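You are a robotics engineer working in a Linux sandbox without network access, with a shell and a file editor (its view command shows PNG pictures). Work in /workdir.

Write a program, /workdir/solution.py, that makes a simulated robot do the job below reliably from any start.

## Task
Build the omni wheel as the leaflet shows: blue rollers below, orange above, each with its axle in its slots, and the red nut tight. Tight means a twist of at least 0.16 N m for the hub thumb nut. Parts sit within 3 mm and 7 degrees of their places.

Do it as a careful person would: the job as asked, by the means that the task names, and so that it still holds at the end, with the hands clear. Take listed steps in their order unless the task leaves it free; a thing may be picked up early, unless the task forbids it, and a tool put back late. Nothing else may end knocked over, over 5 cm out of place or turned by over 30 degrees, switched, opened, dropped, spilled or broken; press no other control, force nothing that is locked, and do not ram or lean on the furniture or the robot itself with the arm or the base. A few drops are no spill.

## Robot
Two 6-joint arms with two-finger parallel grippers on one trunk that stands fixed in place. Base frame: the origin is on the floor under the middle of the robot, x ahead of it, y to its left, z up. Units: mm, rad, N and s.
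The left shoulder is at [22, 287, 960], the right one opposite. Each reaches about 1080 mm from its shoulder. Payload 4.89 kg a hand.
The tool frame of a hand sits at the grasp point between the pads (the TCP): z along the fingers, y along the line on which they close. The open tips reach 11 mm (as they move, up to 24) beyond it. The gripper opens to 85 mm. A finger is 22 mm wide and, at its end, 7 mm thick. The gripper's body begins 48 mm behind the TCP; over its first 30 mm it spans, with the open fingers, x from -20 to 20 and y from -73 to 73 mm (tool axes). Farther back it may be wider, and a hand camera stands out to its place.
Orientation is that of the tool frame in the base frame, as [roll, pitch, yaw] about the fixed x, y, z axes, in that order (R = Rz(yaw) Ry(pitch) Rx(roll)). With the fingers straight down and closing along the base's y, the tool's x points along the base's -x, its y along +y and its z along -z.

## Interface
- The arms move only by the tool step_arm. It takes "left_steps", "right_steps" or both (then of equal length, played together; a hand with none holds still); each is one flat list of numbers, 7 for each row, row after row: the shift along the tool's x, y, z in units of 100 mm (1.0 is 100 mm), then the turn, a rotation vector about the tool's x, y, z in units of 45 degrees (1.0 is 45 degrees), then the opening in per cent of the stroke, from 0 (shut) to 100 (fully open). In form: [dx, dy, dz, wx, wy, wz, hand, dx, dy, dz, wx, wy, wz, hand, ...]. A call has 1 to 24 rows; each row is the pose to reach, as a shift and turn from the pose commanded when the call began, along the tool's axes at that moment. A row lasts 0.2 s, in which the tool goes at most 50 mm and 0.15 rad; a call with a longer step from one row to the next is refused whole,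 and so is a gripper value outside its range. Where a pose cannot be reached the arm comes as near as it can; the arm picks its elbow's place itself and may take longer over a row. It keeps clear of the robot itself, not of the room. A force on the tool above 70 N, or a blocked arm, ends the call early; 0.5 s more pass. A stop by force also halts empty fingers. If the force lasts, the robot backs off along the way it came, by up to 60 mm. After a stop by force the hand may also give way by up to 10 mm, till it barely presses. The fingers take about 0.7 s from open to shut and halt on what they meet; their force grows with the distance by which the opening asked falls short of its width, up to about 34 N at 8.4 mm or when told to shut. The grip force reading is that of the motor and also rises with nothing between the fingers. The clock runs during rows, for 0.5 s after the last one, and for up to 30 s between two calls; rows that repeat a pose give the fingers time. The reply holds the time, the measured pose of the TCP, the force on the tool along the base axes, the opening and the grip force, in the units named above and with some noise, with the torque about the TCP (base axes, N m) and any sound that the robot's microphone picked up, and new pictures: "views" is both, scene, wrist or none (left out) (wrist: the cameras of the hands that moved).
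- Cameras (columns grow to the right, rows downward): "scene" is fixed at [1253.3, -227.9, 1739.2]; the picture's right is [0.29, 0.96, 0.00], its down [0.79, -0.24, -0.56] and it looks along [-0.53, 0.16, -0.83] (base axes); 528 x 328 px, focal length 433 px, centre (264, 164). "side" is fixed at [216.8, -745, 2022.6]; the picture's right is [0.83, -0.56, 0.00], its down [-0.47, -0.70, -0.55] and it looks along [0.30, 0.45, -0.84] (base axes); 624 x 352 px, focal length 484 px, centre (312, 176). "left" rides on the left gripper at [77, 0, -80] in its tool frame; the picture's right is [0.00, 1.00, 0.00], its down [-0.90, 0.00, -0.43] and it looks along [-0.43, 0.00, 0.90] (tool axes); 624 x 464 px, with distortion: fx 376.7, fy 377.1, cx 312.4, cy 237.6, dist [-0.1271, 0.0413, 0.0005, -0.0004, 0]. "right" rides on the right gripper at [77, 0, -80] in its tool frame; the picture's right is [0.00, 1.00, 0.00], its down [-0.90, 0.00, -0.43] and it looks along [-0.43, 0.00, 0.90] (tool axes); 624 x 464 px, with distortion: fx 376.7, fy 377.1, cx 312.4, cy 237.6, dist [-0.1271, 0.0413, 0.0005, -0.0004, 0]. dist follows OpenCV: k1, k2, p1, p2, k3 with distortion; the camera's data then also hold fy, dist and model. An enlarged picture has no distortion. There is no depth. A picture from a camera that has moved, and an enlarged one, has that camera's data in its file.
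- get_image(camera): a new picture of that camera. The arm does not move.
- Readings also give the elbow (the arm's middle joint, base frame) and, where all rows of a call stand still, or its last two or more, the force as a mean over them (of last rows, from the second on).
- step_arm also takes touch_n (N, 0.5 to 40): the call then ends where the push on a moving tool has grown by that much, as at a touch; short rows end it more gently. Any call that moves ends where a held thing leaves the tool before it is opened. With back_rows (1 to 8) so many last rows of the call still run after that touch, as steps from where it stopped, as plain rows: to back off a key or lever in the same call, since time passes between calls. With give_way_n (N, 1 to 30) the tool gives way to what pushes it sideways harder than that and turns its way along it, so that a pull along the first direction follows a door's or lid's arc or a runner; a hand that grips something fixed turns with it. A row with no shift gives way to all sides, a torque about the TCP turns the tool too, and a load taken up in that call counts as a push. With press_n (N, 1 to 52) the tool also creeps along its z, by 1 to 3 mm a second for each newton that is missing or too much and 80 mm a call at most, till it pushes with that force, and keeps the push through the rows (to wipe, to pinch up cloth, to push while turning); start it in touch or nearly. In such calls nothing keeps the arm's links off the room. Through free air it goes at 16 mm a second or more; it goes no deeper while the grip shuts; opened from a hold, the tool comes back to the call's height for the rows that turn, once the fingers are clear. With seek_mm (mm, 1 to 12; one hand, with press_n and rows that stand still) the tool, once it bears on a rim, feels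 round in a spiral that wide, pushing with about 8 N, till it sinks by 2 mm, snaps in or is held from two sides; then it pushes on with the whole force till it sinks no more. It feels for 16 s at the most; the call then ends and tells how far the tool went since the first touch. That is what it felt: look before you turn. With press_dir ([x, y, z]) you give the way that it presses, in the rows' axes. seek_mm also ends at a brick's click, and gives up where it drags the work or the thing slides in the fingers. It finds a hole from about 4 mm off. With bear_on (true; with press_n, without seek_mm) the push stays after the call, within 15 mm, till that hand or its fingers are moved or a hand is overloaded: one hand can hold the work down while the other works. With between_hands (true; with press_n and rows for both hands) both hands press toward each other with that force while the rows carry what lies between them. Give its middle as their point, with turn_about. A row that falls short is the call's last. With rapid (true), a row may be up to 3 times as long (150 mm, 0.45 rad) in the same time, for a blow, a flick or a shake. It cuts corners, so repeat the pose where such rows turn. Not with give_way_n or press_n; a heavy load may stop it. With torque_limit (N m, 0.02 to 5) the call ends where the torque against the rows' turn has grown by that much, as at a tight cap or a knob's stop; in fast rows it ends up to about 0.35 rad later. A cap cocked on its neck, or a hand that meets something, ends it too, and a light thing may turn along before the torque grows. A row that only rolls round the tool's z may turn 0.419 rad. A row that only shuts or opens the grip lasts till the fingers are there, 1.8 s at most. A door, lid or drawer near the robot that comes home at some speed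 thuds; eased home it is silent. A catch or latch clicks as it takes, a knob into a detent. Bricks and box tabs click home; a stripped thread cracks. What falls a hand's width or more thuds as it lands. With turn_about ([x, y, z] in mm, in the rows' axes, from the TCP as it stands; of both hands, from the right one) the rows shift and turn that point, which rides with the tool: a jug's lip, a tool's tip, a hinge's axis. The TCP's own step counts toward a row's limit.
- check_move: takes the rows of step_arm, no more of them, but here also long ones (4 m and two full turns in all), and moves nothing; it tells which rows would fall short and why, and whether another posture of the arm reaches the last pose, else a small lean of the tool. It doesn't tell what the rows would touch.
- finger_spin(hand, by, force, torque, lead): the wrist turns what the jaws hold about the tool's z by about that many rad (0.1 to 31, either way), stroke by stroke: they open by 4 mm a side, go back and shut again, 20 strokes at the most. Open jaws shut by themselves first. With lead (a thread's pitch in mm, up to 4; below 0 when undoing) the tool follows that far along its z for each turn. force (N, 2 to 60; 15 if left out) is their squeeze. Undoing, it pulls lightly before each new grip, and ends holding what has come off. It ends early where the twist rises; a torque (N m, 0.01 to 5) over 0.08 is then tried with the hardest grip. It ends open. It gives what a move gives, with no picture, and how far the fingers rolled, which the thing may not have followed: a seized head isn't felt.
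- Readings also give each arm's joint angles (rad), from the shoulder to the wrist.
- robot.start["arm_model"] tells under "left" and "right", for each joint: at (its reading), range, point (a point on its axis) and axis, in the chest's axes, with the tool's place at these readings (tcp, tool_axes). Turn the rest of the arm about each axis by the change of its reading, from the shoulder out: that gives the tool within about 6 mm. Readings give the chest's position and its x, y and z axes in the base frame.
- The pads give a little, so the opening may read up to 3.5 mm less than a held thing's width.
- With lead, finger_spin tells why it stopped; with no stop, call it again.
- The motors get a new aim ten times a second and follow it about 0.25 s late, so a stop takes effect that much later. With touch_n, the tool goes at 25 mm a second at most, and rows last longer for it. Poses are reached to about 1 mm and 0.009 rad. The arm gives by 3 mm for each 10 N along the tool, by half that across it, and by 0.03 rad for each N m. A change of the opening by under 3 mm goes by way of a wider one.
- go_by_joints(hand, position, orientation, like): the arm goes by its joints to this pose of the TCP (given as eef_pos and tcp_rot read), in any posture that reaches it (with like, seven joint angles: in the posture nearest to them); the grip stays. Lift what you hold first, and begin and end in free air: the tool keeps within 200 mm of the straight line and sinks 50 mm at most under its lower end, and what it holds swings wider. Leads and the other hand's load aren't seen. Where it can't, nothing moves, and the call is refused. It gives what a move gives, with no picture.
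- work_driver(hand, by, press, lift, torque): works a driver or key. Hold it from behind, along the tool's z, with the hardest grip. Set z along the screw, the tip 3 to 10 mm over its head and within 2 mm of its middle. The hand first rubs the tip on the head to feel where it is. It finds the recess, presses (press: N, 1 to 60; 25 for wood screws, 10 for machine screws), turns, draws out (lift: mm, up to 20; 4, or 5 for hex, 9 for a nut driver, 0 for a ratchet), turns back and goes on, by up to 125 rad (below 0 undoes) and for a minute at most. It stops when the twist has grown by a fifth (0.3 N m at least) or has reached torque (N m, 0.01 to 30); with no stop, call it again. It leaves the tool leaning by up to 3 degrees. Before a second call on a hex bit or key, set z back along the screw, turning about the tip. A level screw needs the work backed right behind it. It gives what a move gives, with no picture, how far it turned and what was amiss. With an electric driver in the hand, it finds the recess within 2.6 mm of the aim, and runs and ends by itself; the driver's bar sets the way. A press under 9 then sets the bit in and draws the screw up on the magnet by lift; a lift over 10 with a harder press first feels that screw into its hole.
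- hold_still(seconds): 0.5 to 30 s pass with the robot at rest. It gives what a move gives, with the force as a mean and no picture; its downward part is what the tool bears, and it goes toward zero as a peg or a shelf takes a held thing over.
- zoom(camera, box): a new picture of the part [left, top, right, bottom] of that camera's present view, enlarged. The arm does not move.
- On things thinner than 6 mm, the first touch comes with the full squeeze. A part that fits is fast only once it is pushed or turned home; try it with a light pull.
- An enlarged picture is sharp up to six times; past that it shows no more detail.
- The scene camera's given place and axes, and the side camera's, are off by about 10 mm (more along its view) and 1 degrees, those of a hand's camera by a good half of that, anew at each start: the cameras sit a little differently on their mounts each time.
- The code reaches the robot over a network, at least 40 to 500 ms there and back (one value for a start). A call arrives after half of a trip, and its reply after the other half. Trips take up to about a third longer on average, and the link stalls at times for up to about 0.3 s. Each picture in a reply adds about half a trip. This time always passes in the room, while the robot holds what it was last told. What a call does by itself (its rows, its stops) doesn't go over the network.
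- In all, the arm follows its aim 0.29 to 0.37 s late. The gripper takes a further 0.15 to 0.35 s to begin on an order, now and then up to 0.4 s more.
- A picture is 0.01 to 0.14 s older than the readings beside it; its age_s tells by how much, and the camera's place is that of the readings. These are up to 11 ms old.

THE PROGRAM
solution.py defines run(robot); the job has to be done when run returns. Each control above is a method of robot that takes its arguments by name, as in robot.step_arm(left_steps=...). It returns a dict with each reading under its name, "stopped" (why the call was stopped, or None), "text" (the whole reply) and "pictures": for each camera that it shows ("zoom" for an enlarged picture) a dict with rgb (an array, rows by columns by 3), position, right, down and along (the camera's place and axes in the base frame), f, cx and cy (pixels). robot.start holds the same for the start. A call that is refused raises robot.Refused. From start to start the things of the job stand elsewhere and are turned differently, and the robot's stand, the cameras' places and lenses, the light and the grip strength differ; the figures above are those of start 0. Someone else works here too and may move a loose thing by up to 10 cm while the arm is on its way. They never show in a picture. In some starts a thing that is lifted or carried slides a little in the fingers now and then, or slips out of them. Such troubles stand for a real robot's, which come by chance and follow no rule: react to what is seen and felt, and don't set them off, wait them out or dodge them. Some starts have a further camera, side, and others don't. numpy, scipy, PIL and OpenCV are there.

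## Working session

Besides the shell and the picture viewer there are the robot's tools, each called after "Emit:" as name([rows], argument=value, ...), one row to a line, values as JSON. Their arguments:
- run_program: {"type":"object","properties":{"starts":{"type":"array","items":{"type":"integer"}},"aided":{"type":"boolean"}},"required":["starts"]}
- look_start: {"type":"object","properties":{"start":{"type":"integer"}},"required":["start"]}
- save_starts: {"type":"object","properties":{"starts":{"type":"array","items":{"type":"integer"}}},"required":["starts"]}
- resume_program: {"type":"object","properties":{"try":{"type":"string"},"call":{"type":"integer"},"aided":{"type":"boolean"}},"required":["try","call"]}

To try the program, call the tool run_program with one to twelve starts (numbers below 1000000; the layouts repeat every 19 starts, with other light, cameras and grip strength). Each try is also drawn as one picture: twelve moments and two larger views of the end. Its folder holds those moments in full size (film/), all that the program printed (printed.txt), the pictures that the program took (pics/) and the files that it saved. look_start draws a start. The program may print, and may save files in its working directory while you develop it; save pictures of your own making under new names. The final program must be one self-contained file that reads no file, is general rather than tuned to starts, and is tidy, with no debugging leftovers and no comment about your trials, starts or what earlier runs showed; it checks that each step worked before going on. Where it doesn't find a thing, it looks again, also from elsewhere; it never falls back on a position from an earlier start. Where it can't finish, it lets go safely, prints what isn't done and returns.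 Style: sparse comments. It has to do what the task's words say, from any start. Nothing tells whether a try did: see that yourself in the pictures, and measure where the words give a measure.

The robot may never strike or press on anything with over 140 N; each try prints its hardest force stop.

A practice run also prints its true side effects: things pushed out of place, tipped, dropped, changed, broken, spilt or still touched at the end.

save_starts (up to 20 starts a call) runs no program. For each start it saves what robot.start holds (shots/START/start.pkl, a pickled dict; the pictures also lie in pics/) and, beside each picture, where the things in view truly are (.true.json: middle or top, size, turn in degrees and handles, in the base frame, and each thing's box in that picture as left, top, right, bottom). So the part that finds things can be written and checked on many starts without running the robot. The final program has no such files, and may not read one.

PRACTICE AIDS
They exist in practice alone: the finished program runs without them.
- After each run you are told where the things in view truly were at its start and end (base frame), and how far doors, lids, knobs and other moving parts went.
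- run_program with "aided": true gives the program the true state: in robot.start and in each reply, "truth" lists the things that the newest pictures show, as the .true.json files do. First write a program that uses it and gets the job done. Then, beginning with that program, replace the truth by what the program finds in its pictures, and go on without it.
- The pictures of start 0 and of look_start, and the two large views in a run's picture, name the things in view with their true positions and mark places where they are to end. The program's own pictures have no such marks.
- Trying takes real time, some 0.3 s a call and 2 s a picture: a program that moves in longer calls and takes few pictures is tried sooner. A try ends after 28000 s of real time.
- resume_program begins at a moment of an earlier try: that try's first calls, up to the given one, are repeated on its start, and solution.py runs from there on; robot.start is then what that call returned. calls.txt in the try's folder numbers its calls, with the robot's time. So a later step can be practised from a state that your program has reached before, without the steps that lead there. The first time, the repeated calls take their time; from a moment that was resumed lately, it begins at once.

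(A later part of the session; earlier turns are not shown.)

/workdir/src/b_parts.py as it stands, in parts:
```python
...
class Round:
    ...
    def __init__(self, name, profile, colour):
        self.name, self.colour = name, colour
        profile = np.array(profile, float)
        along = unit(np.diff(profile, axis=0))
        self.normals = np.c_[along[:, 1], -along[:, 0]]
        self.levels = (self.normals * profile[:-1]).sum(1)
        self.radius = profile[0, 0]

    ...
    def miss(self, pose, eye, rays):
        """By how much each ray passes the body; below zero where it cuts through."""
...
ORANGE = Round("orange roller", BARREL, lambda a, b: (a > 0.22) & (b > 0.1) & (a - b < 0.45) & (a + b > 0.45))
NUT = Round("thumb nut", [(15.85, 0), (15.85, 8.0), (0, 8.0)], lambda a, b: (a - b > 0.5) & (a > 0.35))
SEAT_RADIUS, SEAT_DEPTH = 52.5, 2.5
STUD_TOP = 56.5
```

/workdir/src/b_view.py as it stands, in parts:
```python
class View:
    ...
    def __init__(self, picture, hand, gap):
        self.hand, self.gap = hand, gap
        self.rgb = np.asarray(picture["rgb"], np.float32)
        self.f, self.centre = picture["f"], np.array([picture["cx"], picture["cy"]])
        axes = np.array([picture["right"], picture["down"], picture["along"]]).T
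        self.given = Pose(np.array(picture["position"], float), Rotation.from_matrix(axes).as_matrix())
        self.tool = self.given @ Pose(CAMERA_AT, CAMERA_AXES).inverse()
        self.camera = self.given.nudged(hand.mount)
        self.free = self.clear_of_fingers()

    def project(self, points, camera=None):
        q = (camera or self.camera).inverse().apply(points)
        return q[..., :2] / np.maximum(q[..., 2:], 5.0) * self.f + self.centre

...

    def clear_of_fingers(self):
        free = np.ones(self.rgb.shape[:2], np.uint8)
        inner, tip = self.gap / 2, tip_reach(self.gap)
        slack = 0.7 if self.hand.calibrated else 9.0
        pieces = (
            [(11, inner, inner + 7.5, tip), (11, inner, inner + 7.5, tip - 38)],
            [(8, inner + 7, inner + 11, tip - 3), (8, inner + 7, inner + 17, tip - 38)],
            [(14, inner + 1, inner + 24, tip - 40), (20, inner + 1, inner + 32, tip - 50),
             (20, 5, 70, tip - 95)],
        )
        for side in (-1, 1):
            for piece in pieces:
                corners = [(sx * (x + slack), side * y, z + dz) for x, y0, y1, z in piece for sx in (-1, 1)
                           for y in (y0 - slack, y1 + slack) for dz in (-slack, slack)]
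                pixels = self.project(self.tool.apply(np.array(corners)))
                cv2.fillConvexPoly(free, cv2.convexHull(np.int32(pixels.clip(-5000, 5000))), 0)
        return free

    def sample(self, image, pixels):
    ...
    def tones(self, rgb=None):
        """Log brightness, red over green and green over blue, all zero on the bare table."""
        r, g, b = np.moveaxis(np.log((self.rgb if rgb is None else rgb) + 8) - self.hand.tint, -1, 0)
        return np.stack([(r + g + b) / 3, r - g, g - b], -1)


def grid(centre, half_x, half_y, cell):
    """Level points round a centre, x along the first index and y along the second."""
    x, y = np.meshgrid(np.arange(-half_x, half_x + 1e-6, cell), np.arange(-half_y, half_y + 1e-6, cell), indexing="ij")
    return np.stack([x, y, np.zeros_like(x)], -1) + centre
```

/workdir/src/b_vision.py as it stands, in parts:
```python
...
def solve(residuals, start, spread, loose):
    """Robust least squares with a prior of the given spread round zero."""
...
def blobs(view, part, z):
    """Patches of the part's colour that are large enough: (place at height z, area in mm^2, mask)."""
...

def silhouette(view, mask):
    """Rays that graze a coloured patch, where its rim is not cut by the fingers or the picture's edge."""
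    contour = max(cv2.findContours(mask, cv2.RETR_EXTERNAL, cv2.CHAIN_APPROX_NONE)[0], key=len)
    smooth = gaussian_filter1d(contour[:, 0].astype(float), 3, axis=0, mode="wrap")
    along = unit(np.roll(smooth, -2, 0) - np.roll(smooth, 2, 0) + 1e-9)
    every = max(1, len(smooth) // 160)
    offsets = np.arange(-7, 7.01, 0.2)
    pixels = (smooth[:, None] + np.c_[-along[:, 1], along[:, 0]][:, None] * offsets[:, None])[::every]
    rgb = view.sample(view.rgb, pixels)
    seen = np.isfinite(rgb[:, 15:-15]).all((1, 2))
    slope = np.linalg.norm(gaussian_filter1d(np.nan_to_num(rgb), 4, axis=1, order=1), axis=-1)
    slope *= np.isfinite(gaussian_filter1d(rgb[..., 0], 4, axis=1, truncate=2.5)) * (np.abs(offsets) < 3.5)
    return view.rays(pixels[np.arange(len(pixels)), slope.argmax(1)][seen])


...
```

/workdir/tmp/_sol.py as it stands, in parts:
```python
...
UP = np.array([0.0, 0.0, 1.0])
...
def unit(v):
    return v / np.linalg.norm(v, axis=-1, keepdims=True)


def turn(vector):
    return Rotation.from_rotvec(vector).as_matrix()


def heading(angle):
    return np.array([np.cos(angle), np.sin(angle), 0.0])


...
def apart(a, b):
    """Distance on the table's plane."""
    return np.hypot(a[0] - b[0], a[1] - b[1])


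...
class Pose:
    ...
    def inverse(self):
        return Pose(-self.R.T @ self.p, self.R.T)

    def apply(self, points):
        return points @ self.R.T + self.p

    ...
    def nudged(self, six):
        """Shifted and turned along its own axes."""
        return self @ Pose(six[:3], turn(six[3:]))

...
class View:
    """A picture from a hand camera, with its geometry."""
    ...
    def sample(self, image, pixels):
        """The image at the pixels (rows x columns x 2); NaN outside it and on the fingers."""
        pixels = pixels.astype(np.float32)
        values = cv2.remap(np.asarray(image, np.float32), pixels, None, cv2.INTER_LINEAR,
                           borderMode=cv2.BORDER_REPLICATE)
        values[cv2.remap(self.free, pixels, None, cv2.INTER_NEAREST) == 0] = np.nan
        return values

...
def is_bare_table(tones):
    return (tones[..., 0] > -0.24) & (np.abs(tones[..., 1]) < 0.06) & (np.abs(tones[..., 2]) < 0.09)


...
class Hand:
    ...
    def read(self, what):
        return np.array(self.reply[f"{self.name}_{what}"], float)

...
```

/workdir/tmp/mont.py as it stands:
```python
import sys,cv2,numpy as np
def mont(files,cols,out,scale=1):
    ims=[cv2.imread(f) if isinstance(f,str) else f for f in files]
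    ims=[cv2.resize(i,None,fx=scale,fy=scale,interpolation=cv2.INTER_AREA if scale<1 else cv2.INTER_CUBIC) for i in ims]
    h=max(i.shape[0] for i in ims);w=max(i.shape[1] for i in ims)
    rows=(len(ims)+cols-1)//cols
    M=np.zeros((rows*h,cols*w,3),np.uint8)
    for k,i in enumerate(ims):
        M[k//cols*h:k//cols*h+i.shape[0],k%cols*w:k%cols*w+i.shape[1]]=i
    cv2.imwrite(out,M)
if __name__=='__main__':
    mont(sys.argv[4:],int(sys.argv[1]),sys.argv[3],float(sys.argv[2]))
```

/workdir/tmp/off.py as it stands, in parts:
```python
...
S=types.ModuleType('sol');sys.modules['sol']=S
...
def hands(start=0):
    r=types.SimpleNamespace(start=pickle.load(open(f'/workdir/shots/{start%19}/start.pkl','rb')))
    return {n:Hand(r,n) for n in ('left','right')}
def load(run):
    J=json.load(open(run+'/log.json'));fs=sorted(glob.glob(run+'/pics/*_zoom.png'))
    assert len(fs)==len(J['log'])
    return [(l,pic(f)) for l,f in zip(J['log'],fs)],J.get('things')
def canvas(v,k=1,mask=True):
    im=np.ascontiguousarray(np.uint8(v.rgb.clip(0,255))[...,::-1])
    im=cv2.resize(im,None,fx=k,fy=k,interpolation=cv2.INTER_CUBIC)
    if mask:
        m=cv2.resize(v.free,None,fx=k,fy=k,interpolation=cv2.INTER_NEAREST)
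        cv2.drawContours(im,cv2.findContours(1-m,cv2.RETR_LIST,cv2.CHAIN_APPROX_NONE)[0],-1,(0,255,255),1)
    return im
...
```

View /workdir/tmp/m1.png

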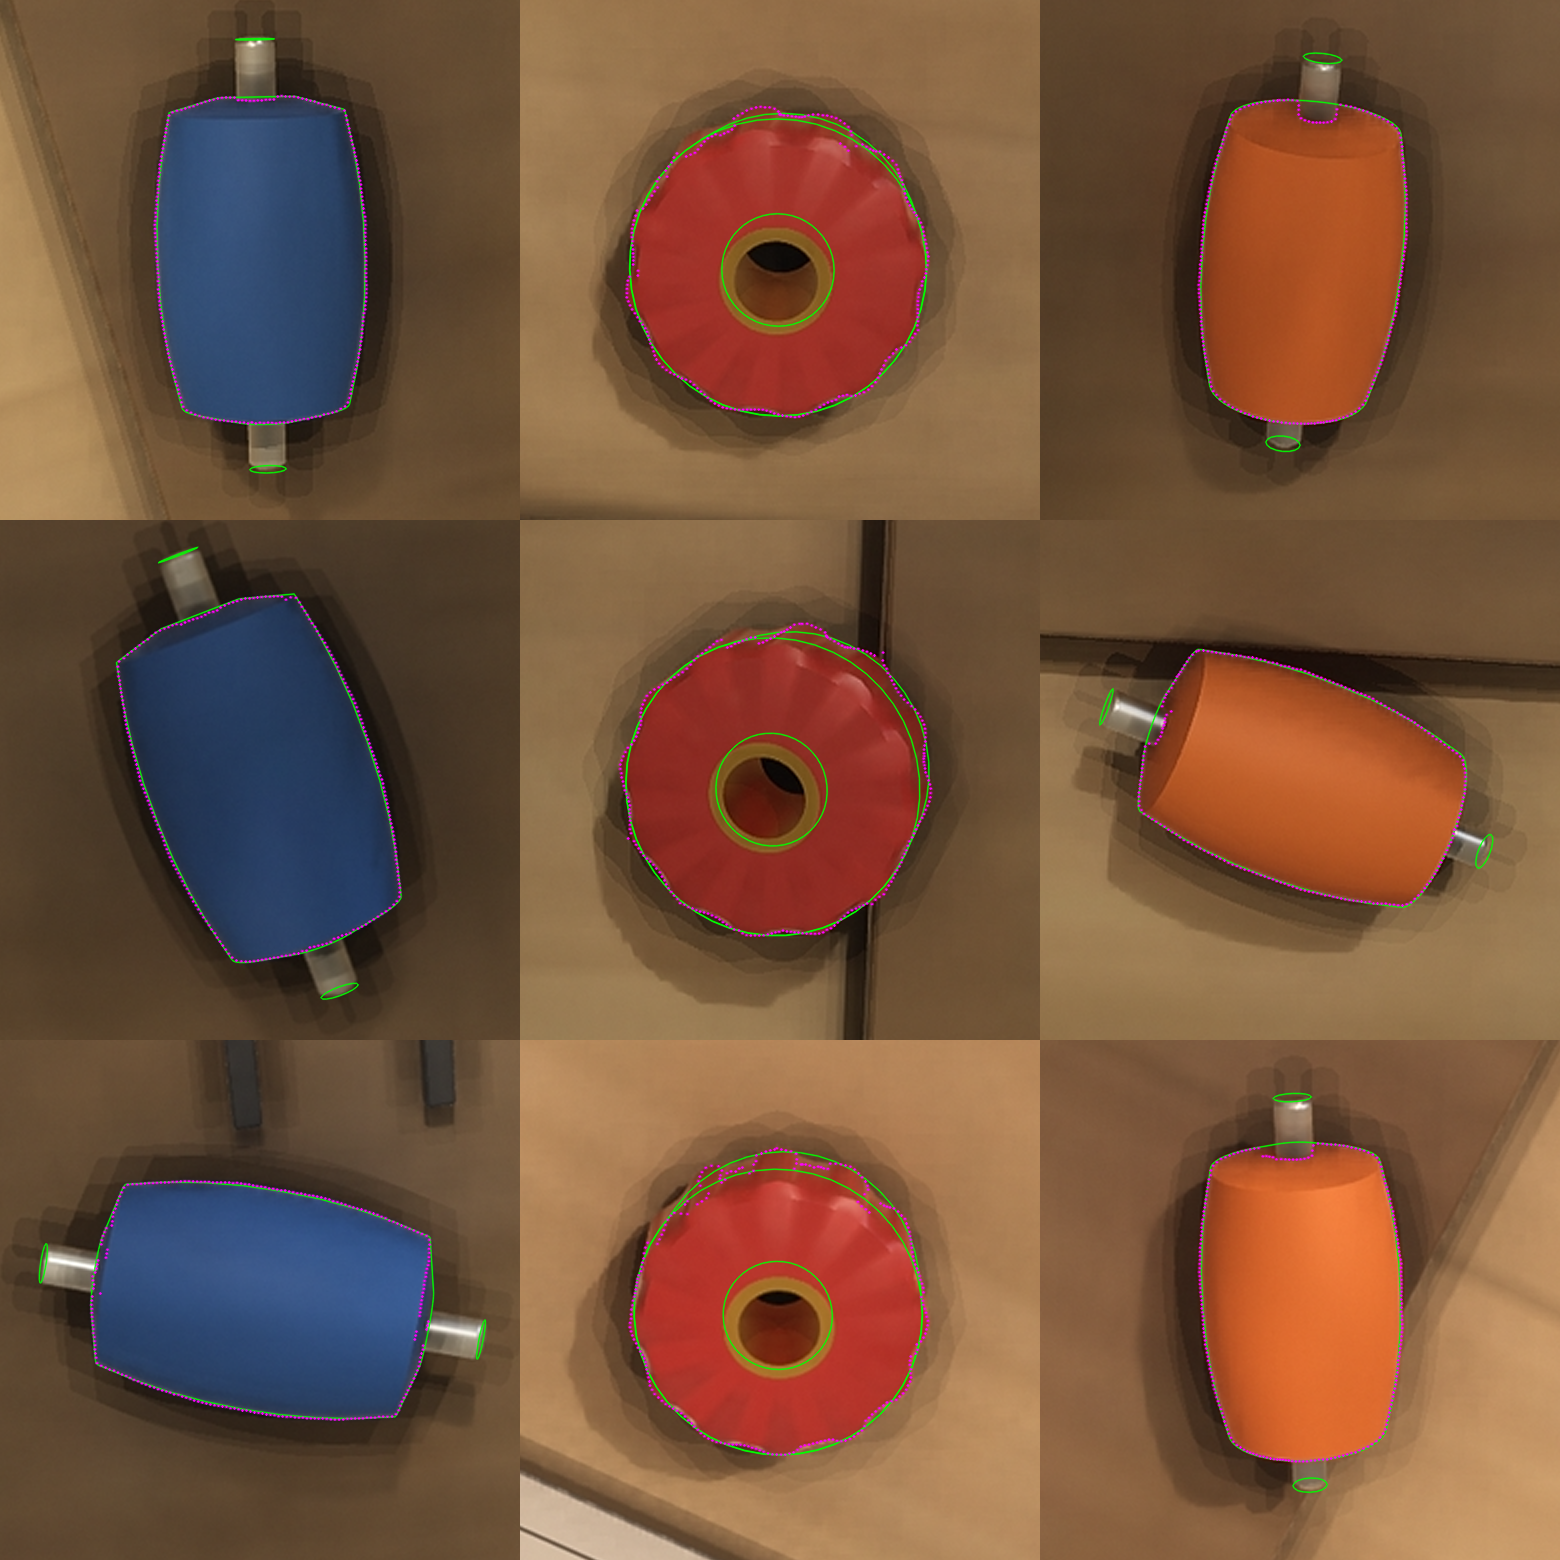

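```bash
cd /workdir; cat > tmp/lay.py <<'EOF'
from off import *
ims=[]
for s in range(19):
    T=[]
    for f in sorted(glob.glob(f'shots/{s}/pics/*.true.json')):
        J=json.load(open(f));J=J if isinstance(J,list) else J['things']
        for t in J:
            if not any(t['name']==u['name'] and t.get('centre')==u.get('centre') for u in T):T.append(t)
    if s==0: print([{k:v for k,v in t.items() if k!='box'} for t in T if 'roller' not in t['name']][:8])
    im=np.full((300,520,3),255,np.uint8);k=.4
    P=lambda p:(int(260-p[1]*k),int((1170-p[0])*k))
    for b in ((60,420),(60,-420)): cv2.circle(im,P(b),int(905*k),(200,200,200),1);cv2.circle(im,P(b),int(810*k),(220,220,180),1)
    for t in T:
        n=t['name'];c=np.array(t.get('centre',[0,0,0]),float)
        if 'board' in n:
            a=np.radians(t.get('turn',t.get('turn_deg',0)));sz=t['size']
            pts=[c+turn(UP*a)@np.array([x*sz[0]/2,y*sz[1]/2,0]) for x,y in((1,1),(1,-1),(-1,-1),(-1,1))]
            cv2.polylines(im,[np.int32([P(p) for p in pts])],True,(40,80,120),1)
        elif 'plate' in n:
            cv2.circle(im,P(c),int(63*k),(0,0,0) if 'hub' not in n else (0,160,0),1)
            if 'hub' in n: txt=f"{s}: {apart(c,(60,420)):.0f} {apart(c,(60,-420)):.0f}"
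        elif 'roller' in n: cv2.circle(im,P(c),6,(200,80,0) if 'blue' in n else (0,130,255),-1)
        elif 'nut' in n: cv2.circle(im,P(c),6,(0,0,200),-1)
    cv2.putText(im,txt,(5,290),0,.6,(0,0,0),1);cv2.rectangle(im,(0,0),(519,299),(0,0,0),1)
    ims.append(im)
mont(ims,4,'tmp/m1.png',0.85)
EOF
python3 tmp/lay.py
```

```text
[{'name': 'hub plate', 'centre': [799.0, -33.0, 776.0], 'size': [119.0, 124.0, 71.0], 'yaw': -133.0, 'tilt': 0, 'foot_top_z': [740.0, 811.0]}, {'name': 'black spoke plate', 'centre': [876.0, 294.0, 764.0], 'size': [122.0, 124.0, 33.0], 'yaw': 119.0, 'tilt': 0, 'foot_top_z': [748.0, 781.0]}, {'name': 'cover plate', 'centre': [836.0, -262.0, 758.0], 'size': [119.0, 124.0, 20.0], 'yaw': -109.0, 'tilt': 0, 'foot_top_z': [748.0, 767.0]}, {'name': 'hub thumb nut', 'centre': [636.0, -353.0, 748.0], 'size': [32.0, 32.0, 16.0], 'yaw': -90.0, 'tilt': 0, 'foot_top_z': [740.0, 756.0]}, {'name': 'omni spoke board', 'centre': [817.0, 259.0, 746.0], 'size': [260.0, 230.0, 11.0], 'yaw': -96.0, 'tilt': 0, 'foot_top_z': [740.0, 751.0]}, {'name': 'omni cover board', 'centre': [790.0, -332.0, 746.0], 'size': [260.0, 230.0, 11.0], 'yaw': -89.0, 'tilt': 0, 'foot_top_z': [740.0, 751.0]}]
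```

View /workdir/tmp/m1.png

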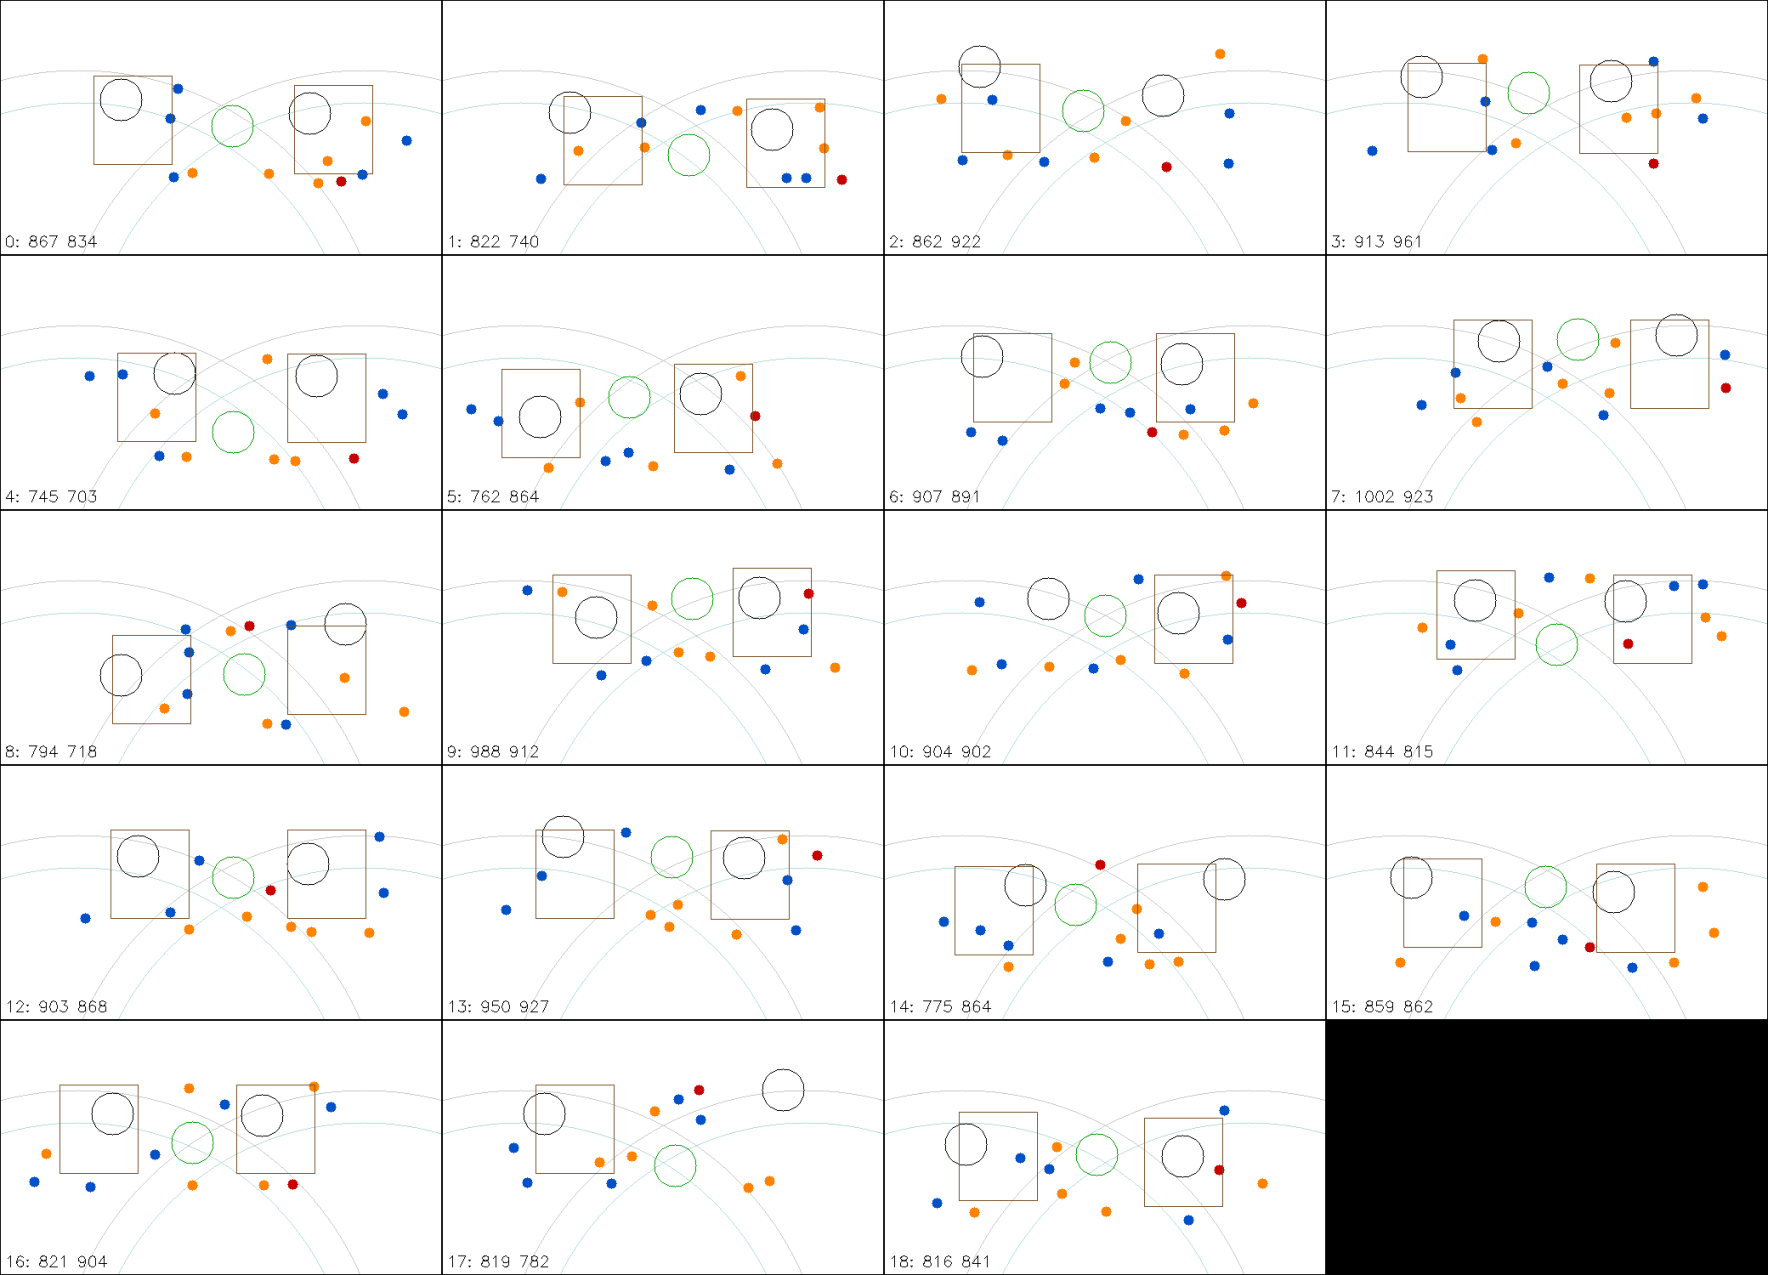

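```bash
cd /workdir; python3 - <<'EOF'
import pickle,glob,sys
sys.path.insert(0,'tmp')
from off import *
P=pickle.load(open('runs/003_start0/P.pkl','rb'))
print(type(P), len(P))
for k in (P.keys() if isinstance(P,dict) else range(len(P))):
    e=P[k]; print(k, [kk for kk in e.keys()] if isinstance(e,dict) and k in (0,list(P)[0] if isinstance(P,dict) else 0) else (type(e) if not isinstance(e,dict) else e.get('tag','')),end=' | ')
EOF
sed -n 1,200p explore2.py | head -60
```

```text
<class 'dict'> 40
Lhub0f ['position', 'right', 'down', 'along', 'f', 'cx', 'cy', 'fy', 'dist', 'model', 'age_s', 'rgb', 'read', 'arm'] | Lhub0  | Lhub1  | Lhub2  | Lhub3  | Lhub4f  | Lhub4  | Lhub5  | Lhub6  | Lhub7  | Lhub8  | Lhub9  | Lhub10  | Lspk0  | Lspk1  | Lspk2  | Lspk3  | Lspk4  | Lspk5  | Lspk6  | Lrol0  | Lrol1  | Lrol2  | fing100  | fing50  | fing35  | fing26  | fing0  | Rhub0  | Rhub1  | Rhub2  | Rhub3  | Rhub4  | Rcov0  | Rcov1  | Rcov2  | Rcov3  | Rnut0  | Rnut1  | Rnut2  | def run(robot):
    st = {'last': robot.start}
    L, R = Arm(robot, 'left', st), Arm(robot, 'right', st)
    P = {}
    def keep(n, r, c, A):
        P[n] = dict(r['pictures'][c]); P[n]['read'] = {k: v for k, v in st['last'].items() if k not in ('pictures', 'text')}; P[n]['arm'] = A.n
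    def look(A, name, T, dist, yaw, pitch, half=104, full=False):
        Rm = down(yaw, pitch)
        al = Rm @ np.array([-0.431, 0, 0.9024])
        cam = np.array(T) - al*dist
        p = cam - Rm @ np.array([77, 0, -80])
        r = A.go(p, Rm, hold=2, views='wrist' if full else 'none')
        if full: keep(name+'f', r, A.n, A)
        print(name, p.round(), r[A.n+'_eef_pos'], r['stopped'], np.round(r[A.n+'_joint angles'], 2))
        r = robot.zoom(camera=A.n, box=[312-half*1.345, 237-half, 312+half*1.345, 237+half]); keep(name, r, 'zoom', A)
    H = [799, -33, 752]
    R.go([600, -450, 1000], down(0))
    for i, (yaw, pitch, d) in enumerate([(0, 0, 260), (0, -0.2, 260), (0, 0.4, 300), (-0.8, 0, 260), (-1.57, -0.1, 260), (-1.57, 0.3, 260), (-0.7, 0, 300), (0.8, 0, 260), (1.57, -0.1, 260), (2.2, -0.2, 260), (1.2, 0.3, 260)]):
        look(L, 'Lhub%d' % i, H, d, yaw, pitch, full=i in (0, 4))
    S = [876, 294, 772]
    L.go([760, 100, 950], down(0))
    for i, (yaw, pitch, d) in enumerate([(0, 0, 250), (0, -0.2, 250), (0, 0.6, 250), (-1.2, 0, 250), (-0.6, 0.5, 250), (1.2, 0, 250), (2.0, -0.2, 250)]):
        look(L, 'Lspk%d' % i, S, d, yaw, pitch)
    for i, (yaw, pitch, d) in enumerate([(1.57, 0, 200), (0, -0.44, 200), (0, 0.3, 200)]):
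        look(L, 'Lrol%d' % i, [650, 139, 751], d, yaw, pitch, 45)
    T = np.array([680., 40, 830])
    for k in range(4):
        r = L.go(T, down(0), hold=2); print('conv', r['left_eef_pos'], r['left_tcp_rot'])
    for k in range(3):
        r = robot.hold_still(seconds=0.5); print('still', r['left_eef_pos'], r['left_tcp_rot'], r['left_wrist_force'])
    for d in [0.3, 0.3, 0.3, -0.3, -0.3, -0.3, 1, 1, -1, -1]:
        r = robot.step_arm(left_steps=[d/100, 0, 0, 0, 0, 0, 100]*2); st['last'] = r
        print('fine', d, r['left_eef_pos'], r['left_tcp_rot'])
    for g in [100, 50, 35, 26, 0]:
        L.go([700, 20, 775], down(0), g=g, hold=5)
        r = robot.zoom(camera='left', box=[0, 0, 624, 464]); keep('fing%d' % g, r, 'zoom', L)
        r = L.go([700, 20, 740], down(0), v=2, touch_n=3); print('touch', g, r['left_finger_gap'], r['left_eef_pos'], r['left_wrist_force'], r['stopped'], r['time_s'])
        r = robot.hold_still(seconds=0.6); st['last'] = r; print('   ', r['left_eef_pos'], r['left_wrist_force'])
        L.go([700, 20, 780], down(0))
    print(r['text'])
    L.go([650, 300, 1000], down(0), g=100)
    for i, (yaw, pitch, d) in enumerate([(0, 0, 260), (0, 0.4, 300), (-1.57, -0.1, 260), (0.8, 0.3, 260), (1.57, -0.1, 260)]):
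        look(R, 'Rhub%d' % i, H, d, yaw, pitch)
    for i, (yaw, pitch, d) in enumerate([(1.2, 0, 250), (0, -0.2, 250), (0, 0.6, 250), (-1.2, 0, 250)]):
        look(R, 'Rcov%d' % i, [836, -262, 760], d, yaw, pitch)
    for i, (yaw, pitch, d) in enumerate([(-1.2, 0, 200), (0, -0.44, 200), (0, 0.6, 200)]):
        look(R, 'Rnut%d' % i, [636, -353, 750], d, yaw, pitch, 45)
    pickle.dump(P, open('P.pkl', 'wb'))
```

```bash
cd /workdir; cat > tmp/t4.py <<'EOF'
from off import *
P=pickle.load(open('runs/003_start0/P.pkl','rb'));C=pickle.load(open('tmp/cal005.pkl','rb'))
H=hands()
for n,h in H.items(): h.mount,h.tint=C['runs/005_start0',n][:2];h.calibrated=True
ims=[]
for k in ['Rnut0','Rnut1','Rnut2']:
    v=View(P[k],H['right'],85);ims.append(canvas(v,1))
for k in ['fing100','fing50','fing26']:
    v=View(P[k],H['left'],P[k]['read']['left_finger_gap']);ims.append(canvas(v,1))
mont(ims,3,'tmp/m1.png')
EOF
python3 tmp/t4.py
```

```text
(no output)
```

View /workdir/tmp/m1.png

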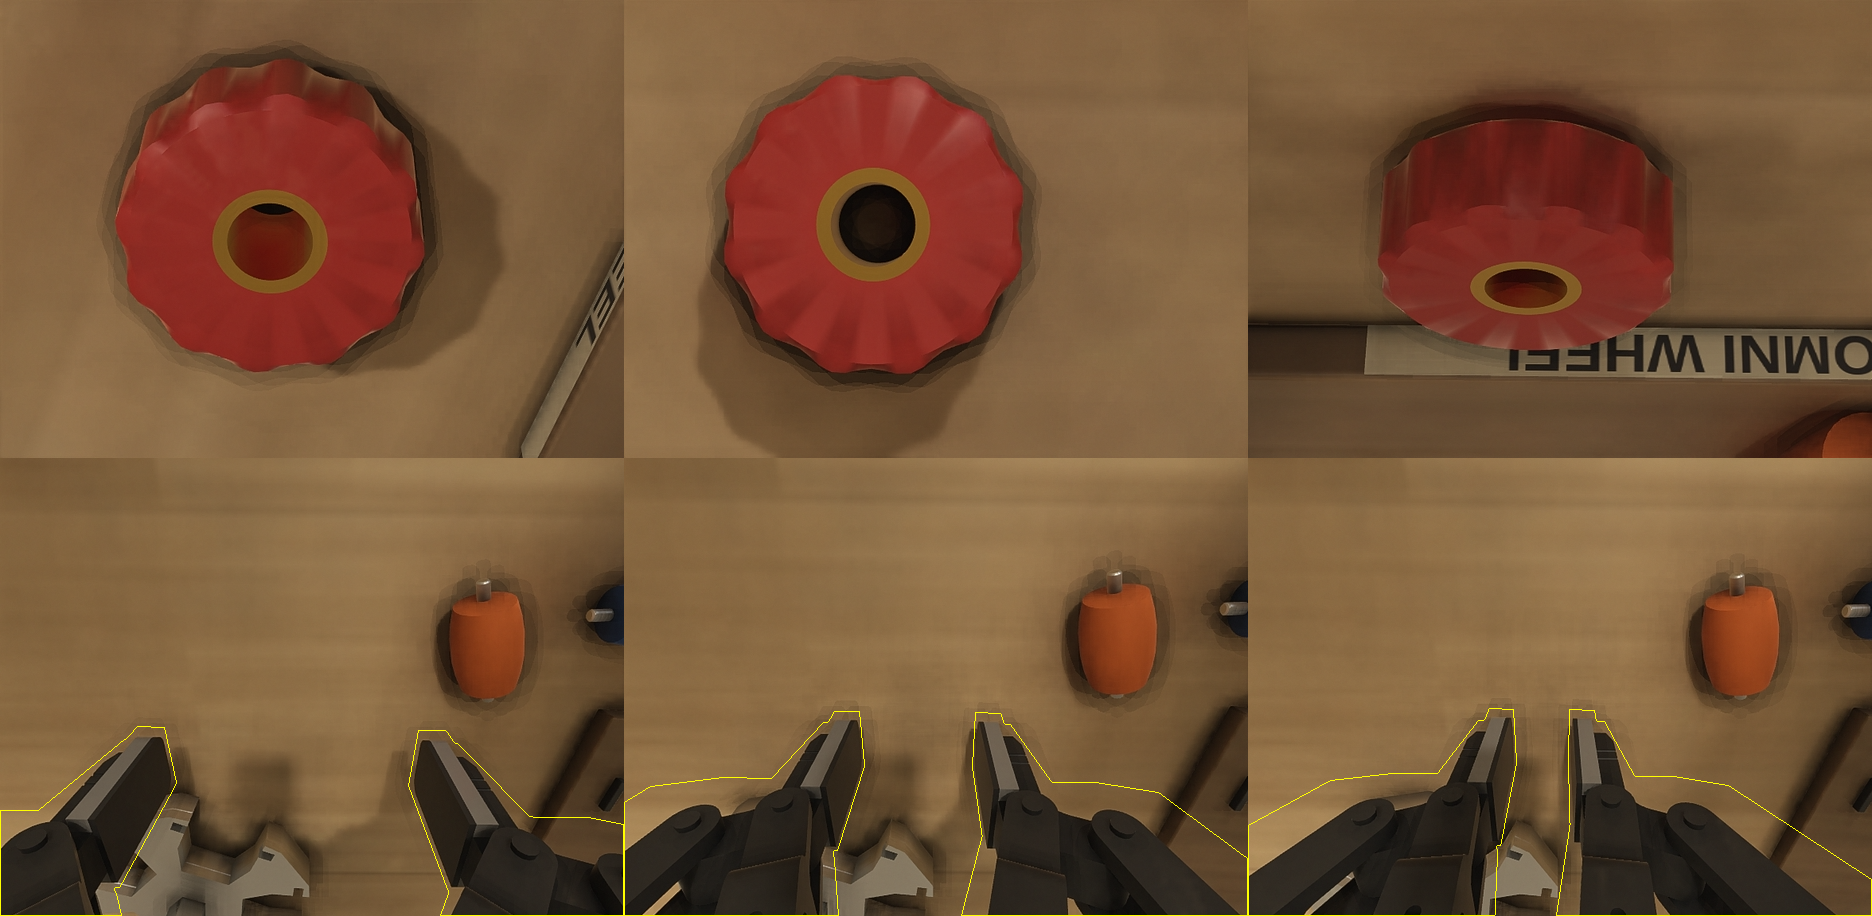

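```bash
cd /workdir; python3 - <<'EOF'
s=open('src/b_vision.py').read()
a=s.index('def silhouette(')
s=s[:a]+'''def rim_rays(view, contour):
    """Rays through the colour edge along a contour, where the fingers or the picture's edge do not cut it."""
    smooth = gaussian_filter1d(contour[:, 0].astype(float), 3, axis=0, mode="wrap")
    along = unit(np.roll(smooth, -2, 0) - np.roll(smooth, 2, 0) + 1e-9)
    offsets = np.arange(-7, 7.01, 0.2)
    pixels = smooth[:, None] + np.c_[-along[:, 1], along[:, 0]][:, None] * offsets[:, None]
    pixels = pixels[::max(1, len(smooth) // 120)]
    rgb = view.sample(view.rgb, pixels)
    seen = np.isfinite(rgb[:, 15:-15]).all((1, 2))
    slope = np.linalg.norm(gaussian_filter1d(np.nan_to_num(rgb), 4, axis=1, order=1), axis=-1)
    slope *= np.isfinite(gaussian_filter1d(rgb[..., 0], 4, axis=1, truncate=2.5)) * (np.abs(offsets) < 3.5)
    return view.rays(pixels[np.arange(len(pixels)), slope.argmax(1)][seen])


class Silhouette:
    """The rim of a round part in one picture, and the brass ring if it is the nut."""

    def __init__(self, view, part, mask):
        self.part, self.eye = part, view.camera.p
        contours = sorted(cv2.findContours(mask, cv2.RETR_LIST, cv2.CHAIN_APPROX_NONE)[0], key=cv2.contourArea)
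        self.rim, self.ring = rim_rays(view, contours[-1]), np.zeros((0, 3))
        if part is NUT and len(contours) > 1 and cv2.contourArea(contours[-2]) > 0.05 * mask.sum():
            self.ring = rim_rays(view, contours[-2])

    def errors(self, pose):
        rim = self.part.miss(pose, self.eye, self.rim)
        if self.part is not NUT:
            return rim
        eye, rays = pose.inverse().apply(self.eye), self.ring @ pose.R
        hits = eye + rays * (NUT.half * np.sign(eye[2]) - eye[2]) / rays[:, 2:]
        return np.r_[0.4 * rim, 2.5 * (np.hypot(hits[:, 0], hits[:, 1]) - RING_RADIUS)]

    def fit(self, start, spread):
        """The part's pose near `start`, and the share of the rays that agree with it."""
        if len(self.rim) < 25:
            return start, 0.0
        x = np.zeros(5)
        for loose in (2.0, 0.6, 0.2):
            x = solve(lambda x: self.errors(start.nudged(np.r_[x, 0])), x, np.array(spread), loose)
        pose = start.nudged(np.r_[x, 0])
        return pose, float((np.abs(self.errors(pose)) < 0.35).mean())


def lying(place, yaw):
    """Pose of a round part on its side, with its axis along `yaw` and its x axis up."""
    return Pose(place, np.c_[UP, heading(yaw - np.pi / 2), heading(yaw)])


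def find_round(view, part, near, within, shunned=()):
    """The pose of the loose part that is nearest to the point, else None."""
    patches = [b for b in blobs(view, part, near[2]) if apart(b[0], near) < within and b[1] > 250]
    patches = [b for b in patches if all(apart(b[0], other) > 12 for other in shunned)]
    for place, _, mask in sorted(patches, key=lambda b: apart(b[0], near)):
        silhouette = Silhouette(view, part, mask)
        starts = [(lying(place, yaw), (8, 20, 20, 1.0, 0.25)) for yaw in np.arange(3) * np.pi / 3]
        if len(silhouette.ring):
            starts.insert(0, (Pose(place, np.eye(3)), (20, 20, 8, 0.25, 0.25)))
        best = (None, 0.0)
        for start, spread in starts:
            best = max(best, silhouette.fit(start, spread), key=lambda f: f[1])
            if best[1] > 0.75:
                break
        if best[1] > 0.6:
            return best[0]
    return None
'''
open('src/b_vision.py','w').write(s)
s=open('src/b_parts.py').read()
s=s.replace("self.radius = profile[0, 0]","self.radius, self.half = profile[0, 0], profile[-1, 1]")
s=s.replace("STUD_TOP = 56.5","STUD_TOP, RING_RADIUS = 56.5, 6.0")
s=s.replace("[(15.85, 0), (15.85, 8.0), (0, 8.0)]","[(15.6, 0), (15.6, 8.0), (0, 8.0)]")
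open('src/b_parts.py','w').write(s)
EOF
cat > tmp/t4.py <<'EOF'
from off import *
P=pickle.load(open('runs/003_start0/P.pkl','rb'));C=pickle.load(open('tmp/cal005.pkl','rb'))
V=[]
for run in sorted(glob.glob('runs/005*')):
    L,T=load(run);h=hands()['right'];h.mount,h.tint=C[run,'right'][:2];h.calibrated=True
    c=[np.array(t['centre'],float) for t in T if 'nut' in t['name']][0];off=C[run,'right'][2]-np.r_[[t['centre'] for t in T if t['name']=='hub plate'][0][:2],755]
    V+=[(View(p,h,85),c,off,[t['tilt'] for t in T if 'nut' in t['name']]) for l,p in L if 'nut' in l['tag']]
    if run.endswith('t0'): V+=[(View(P[k],h,85),c,off,0) for k in ['Rnut0','Rnut1','Rnut2']]
ims=[]
for rr in (5.9,6.0,6.1):
  S.RING_RADIUS=rr;print(rr)
  for v,c,off,t in V:
    f=find_round(v,NUT,c+[0,0,4],30);s=Silhouette(v,NUT,max(blobs(v,NUT,750),key=lambda b:b[1])[2]);e=s.errors(f)
    print('  ',f.p-c-off*[0,0,1],f.axis,t,(np.abs(e)<.35).mean().round(2),np.median(e[:len(s.rim)]/.4).round(2),np.std(e[len(s.rim):]/2.5).round(3))
EOF
python3 tmp/t4.py
```

```text
5.9
   [ 2.23 -0.61 -0.97] [-0.04 -0.01  1.  ] [0] 0.93 -0.32 0.045
   [ 1.56 -0.95  0.1 ] [-0.01  0.01  1.  ] 0 0.83 -0.62 0.018
   [ 1.7  -0.65  0.67] [ 0.01 -0.01  1.  ] 0 0.98 -0.16 0.01
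   [ 0.87 -0.43  0.64] [-0. -0.  1.] 0 0.74 -0.99 0.017
   [ 1.44 -1.01 -0.97] [-0.03 -0.21  0.98] [13] 0.92 -0.4 0.034
   [0.94 0.43 0.52] [-0.02 -0.01  1.  ] [0] 0.84 -0.51 0.028
   [ 0.89 -0.14  1.03] [-0.3   0.52  0.8 ] [38] 0.81 -0.59 0.022
   [0.2  1.05 0.74] [-0.02  0.01  1.  ] [0] 0.85 -0.42 0.023
   [ 0.66 -0.8  -0.5 ] [-0.04 -0.02  1.  ] [0] 0.95 -0.32 0.042
6.0
   [ 2.88 -0.59 -3.29] [-0.03 -0.01  1.  ] [0] 0.93 -0.19 0.036
   [ 1.95 -2.15 -2.56] [-0.01  0.01  1.  ] 0 0.86 -0.44 0.014
   [ 1.73 -0.64 -2.42] [ 0.01 -0.02  1.  ] 0 1.0 0.08 0.01
   [ 3.59 -0.49 -0.83] [-0. -0.  1.] 0 0.76 -0.79 0.017
   [ 2.22 -0.99 -3.51] [-0.02 -0.22  0.98] [13] 0.94 -0.23 0.03
   [ 1.91  0.97 -2.01] [-0.01 -0.01  1.  ] [0] 0.87 -0.32 0.025
   [ 1.62  0.28 -1.76] [-0.3   0.52  0.8 ] [38] 0.83 -0.45 0.023
   [ 1.09  1.02 -1.93] [-0.01  0.    1.  ] [0] 0.87 -0.23 0.021
   [ 1.16 -0.69 -2.93] [-0.02 -0.01  1.  ] [0] 0.95 -0.14 0.033
6.1
   [ 3.59 -0.59 -5.72] [-0.01 -0.01  1.  ] [0] 0.92 -0.04 0.03
   [ 2.34 -3.41 -5.32] [-0.  0.  1.] 0 0.87 -0.27 0.012
   [ 1.69 -0.39 -5.22] [ 0.02 -0.07  1.  ] 0 1.0 0.22 0.016
   [ 6.57 -0.56 -2.43] [-0. -0.  1.] 0 0.77 -0.61 0.017
   [ 3.   -0.96 -6.05] [-0.02 -0.22  0.98] [13] 0.97 -0.07 0.027
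   [ 2.97  1.56 -4.72] [-0.   -0.01  1.  ] [0] 0.89 -0.14 0.025
   [ 2.39  0.71 -4.62] [-0.3   0.52  0.8 ] [38] 0.82 -0.29 0.023
   [ 1.99  1.01 -4.63] [-0.01 -0.    1.  ] [0] 0.88 -0.04 0.019
   [ 1.73 -0.52 -5.46] [-0.01  0.    1.  ] [0] 0.94 0.03 0.028
```

```bash
cd /workdir; sed -i 's/STUD_TOP, RING_RADIUS = 56.5, 6.0/STUD_TOP, RING_RADIUS = 56.5, 5.91/; s/\[(15.6, 0), (15.6, 8.0), (0, 8.0)\]/[(15.35, 0), (15.35, 8.0), (0, 8.0)]/' src/b_parts.py
python3 - <<'EOF'
s=open('/workdir/src/b_view.py').read()
s=s.replace('''        self.camera = self.given.nudged(hand.mount)
        self.free = self.clear_of_fingers()
''','''        self.refresh()

    def refresh(self):
        self.camera = self.given.nudged(self.hand.mount)
        self.free = self.clear_of_fingers()
''')
s=s.replace('''                pixels = self.project(self.tool.apply(np.array(corners)))
                cv2.fillConvexPoly(free, cv2.convexHull(np.int32(pixels.clip(-5000, 5000))), 0)
        return free
''','''                self.blank(self.tool.apply(np.array(corners)))

    def blank(self, points):
        """Leaves out what lies behind the hull of the points."""
        cv2.fillConvexPoly(self.free, cv2.convexHull(np.int32(self.project(points).clip(-5000, 5000))), 0)
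''')
s=s.replace('''        self.free = self.clear_of_fingers()
''','''        self.free = np.ones(self.rgb.shape[:2], np.uint8)
        self.blank_fingers()
''')
s=s.replace('''    def clear_of_fingers(self):
        free = np.ones(self.rgb.shape[:2], np.uint8)
''','''    def blank_fingers(self):
''')
open('/workdir/src/b_view.py','w').write(s)
EOF
cat > tmp/t5.py <<'EOF'
from off import *
C=pickle.load(open('tmp/cal005.pkl','rb'));ims=[]
for run in sorted(glob.glob('runs/005*')):
    L,T=load(run);H=hands()
    for n,h in H.items(): h.mount,h.tint=C[run,n][:2];h.calibrated=True
    V=[View(p,H[l['hand']],l['gap']) for l,p in L if l['tag']=='survey']
    G=grid(np.array([750,0,740.]),350,700,4)
    tn=np.array([v.sample(cv2.GaussianBlur(v.tones(),(0,0),1),v.project(G)) for v in V])
    bare=is_bare_table(tn);seen=np.isfinite(tn[...,0])
    rgb=np.nanmedian([v.sample(v.rgb,v.project(G)) for v in V],axis=0)
    a=np.uint8(np.nan_to_num(rgb))[::-1,::-1,::-1]
    b=np.dstack([bare.any(0)*255,bare.any(0)*255,(bare.sum(0)*2>seen.sum(0))*255]).astype(np.uint8)[::-1,::-1]
    ims+=[a,b]
mont(ims,4,'tmp/m1.png',1.3)
EOF
python3 -W ignore tmp/t5.py
```

```text
(no output)
```

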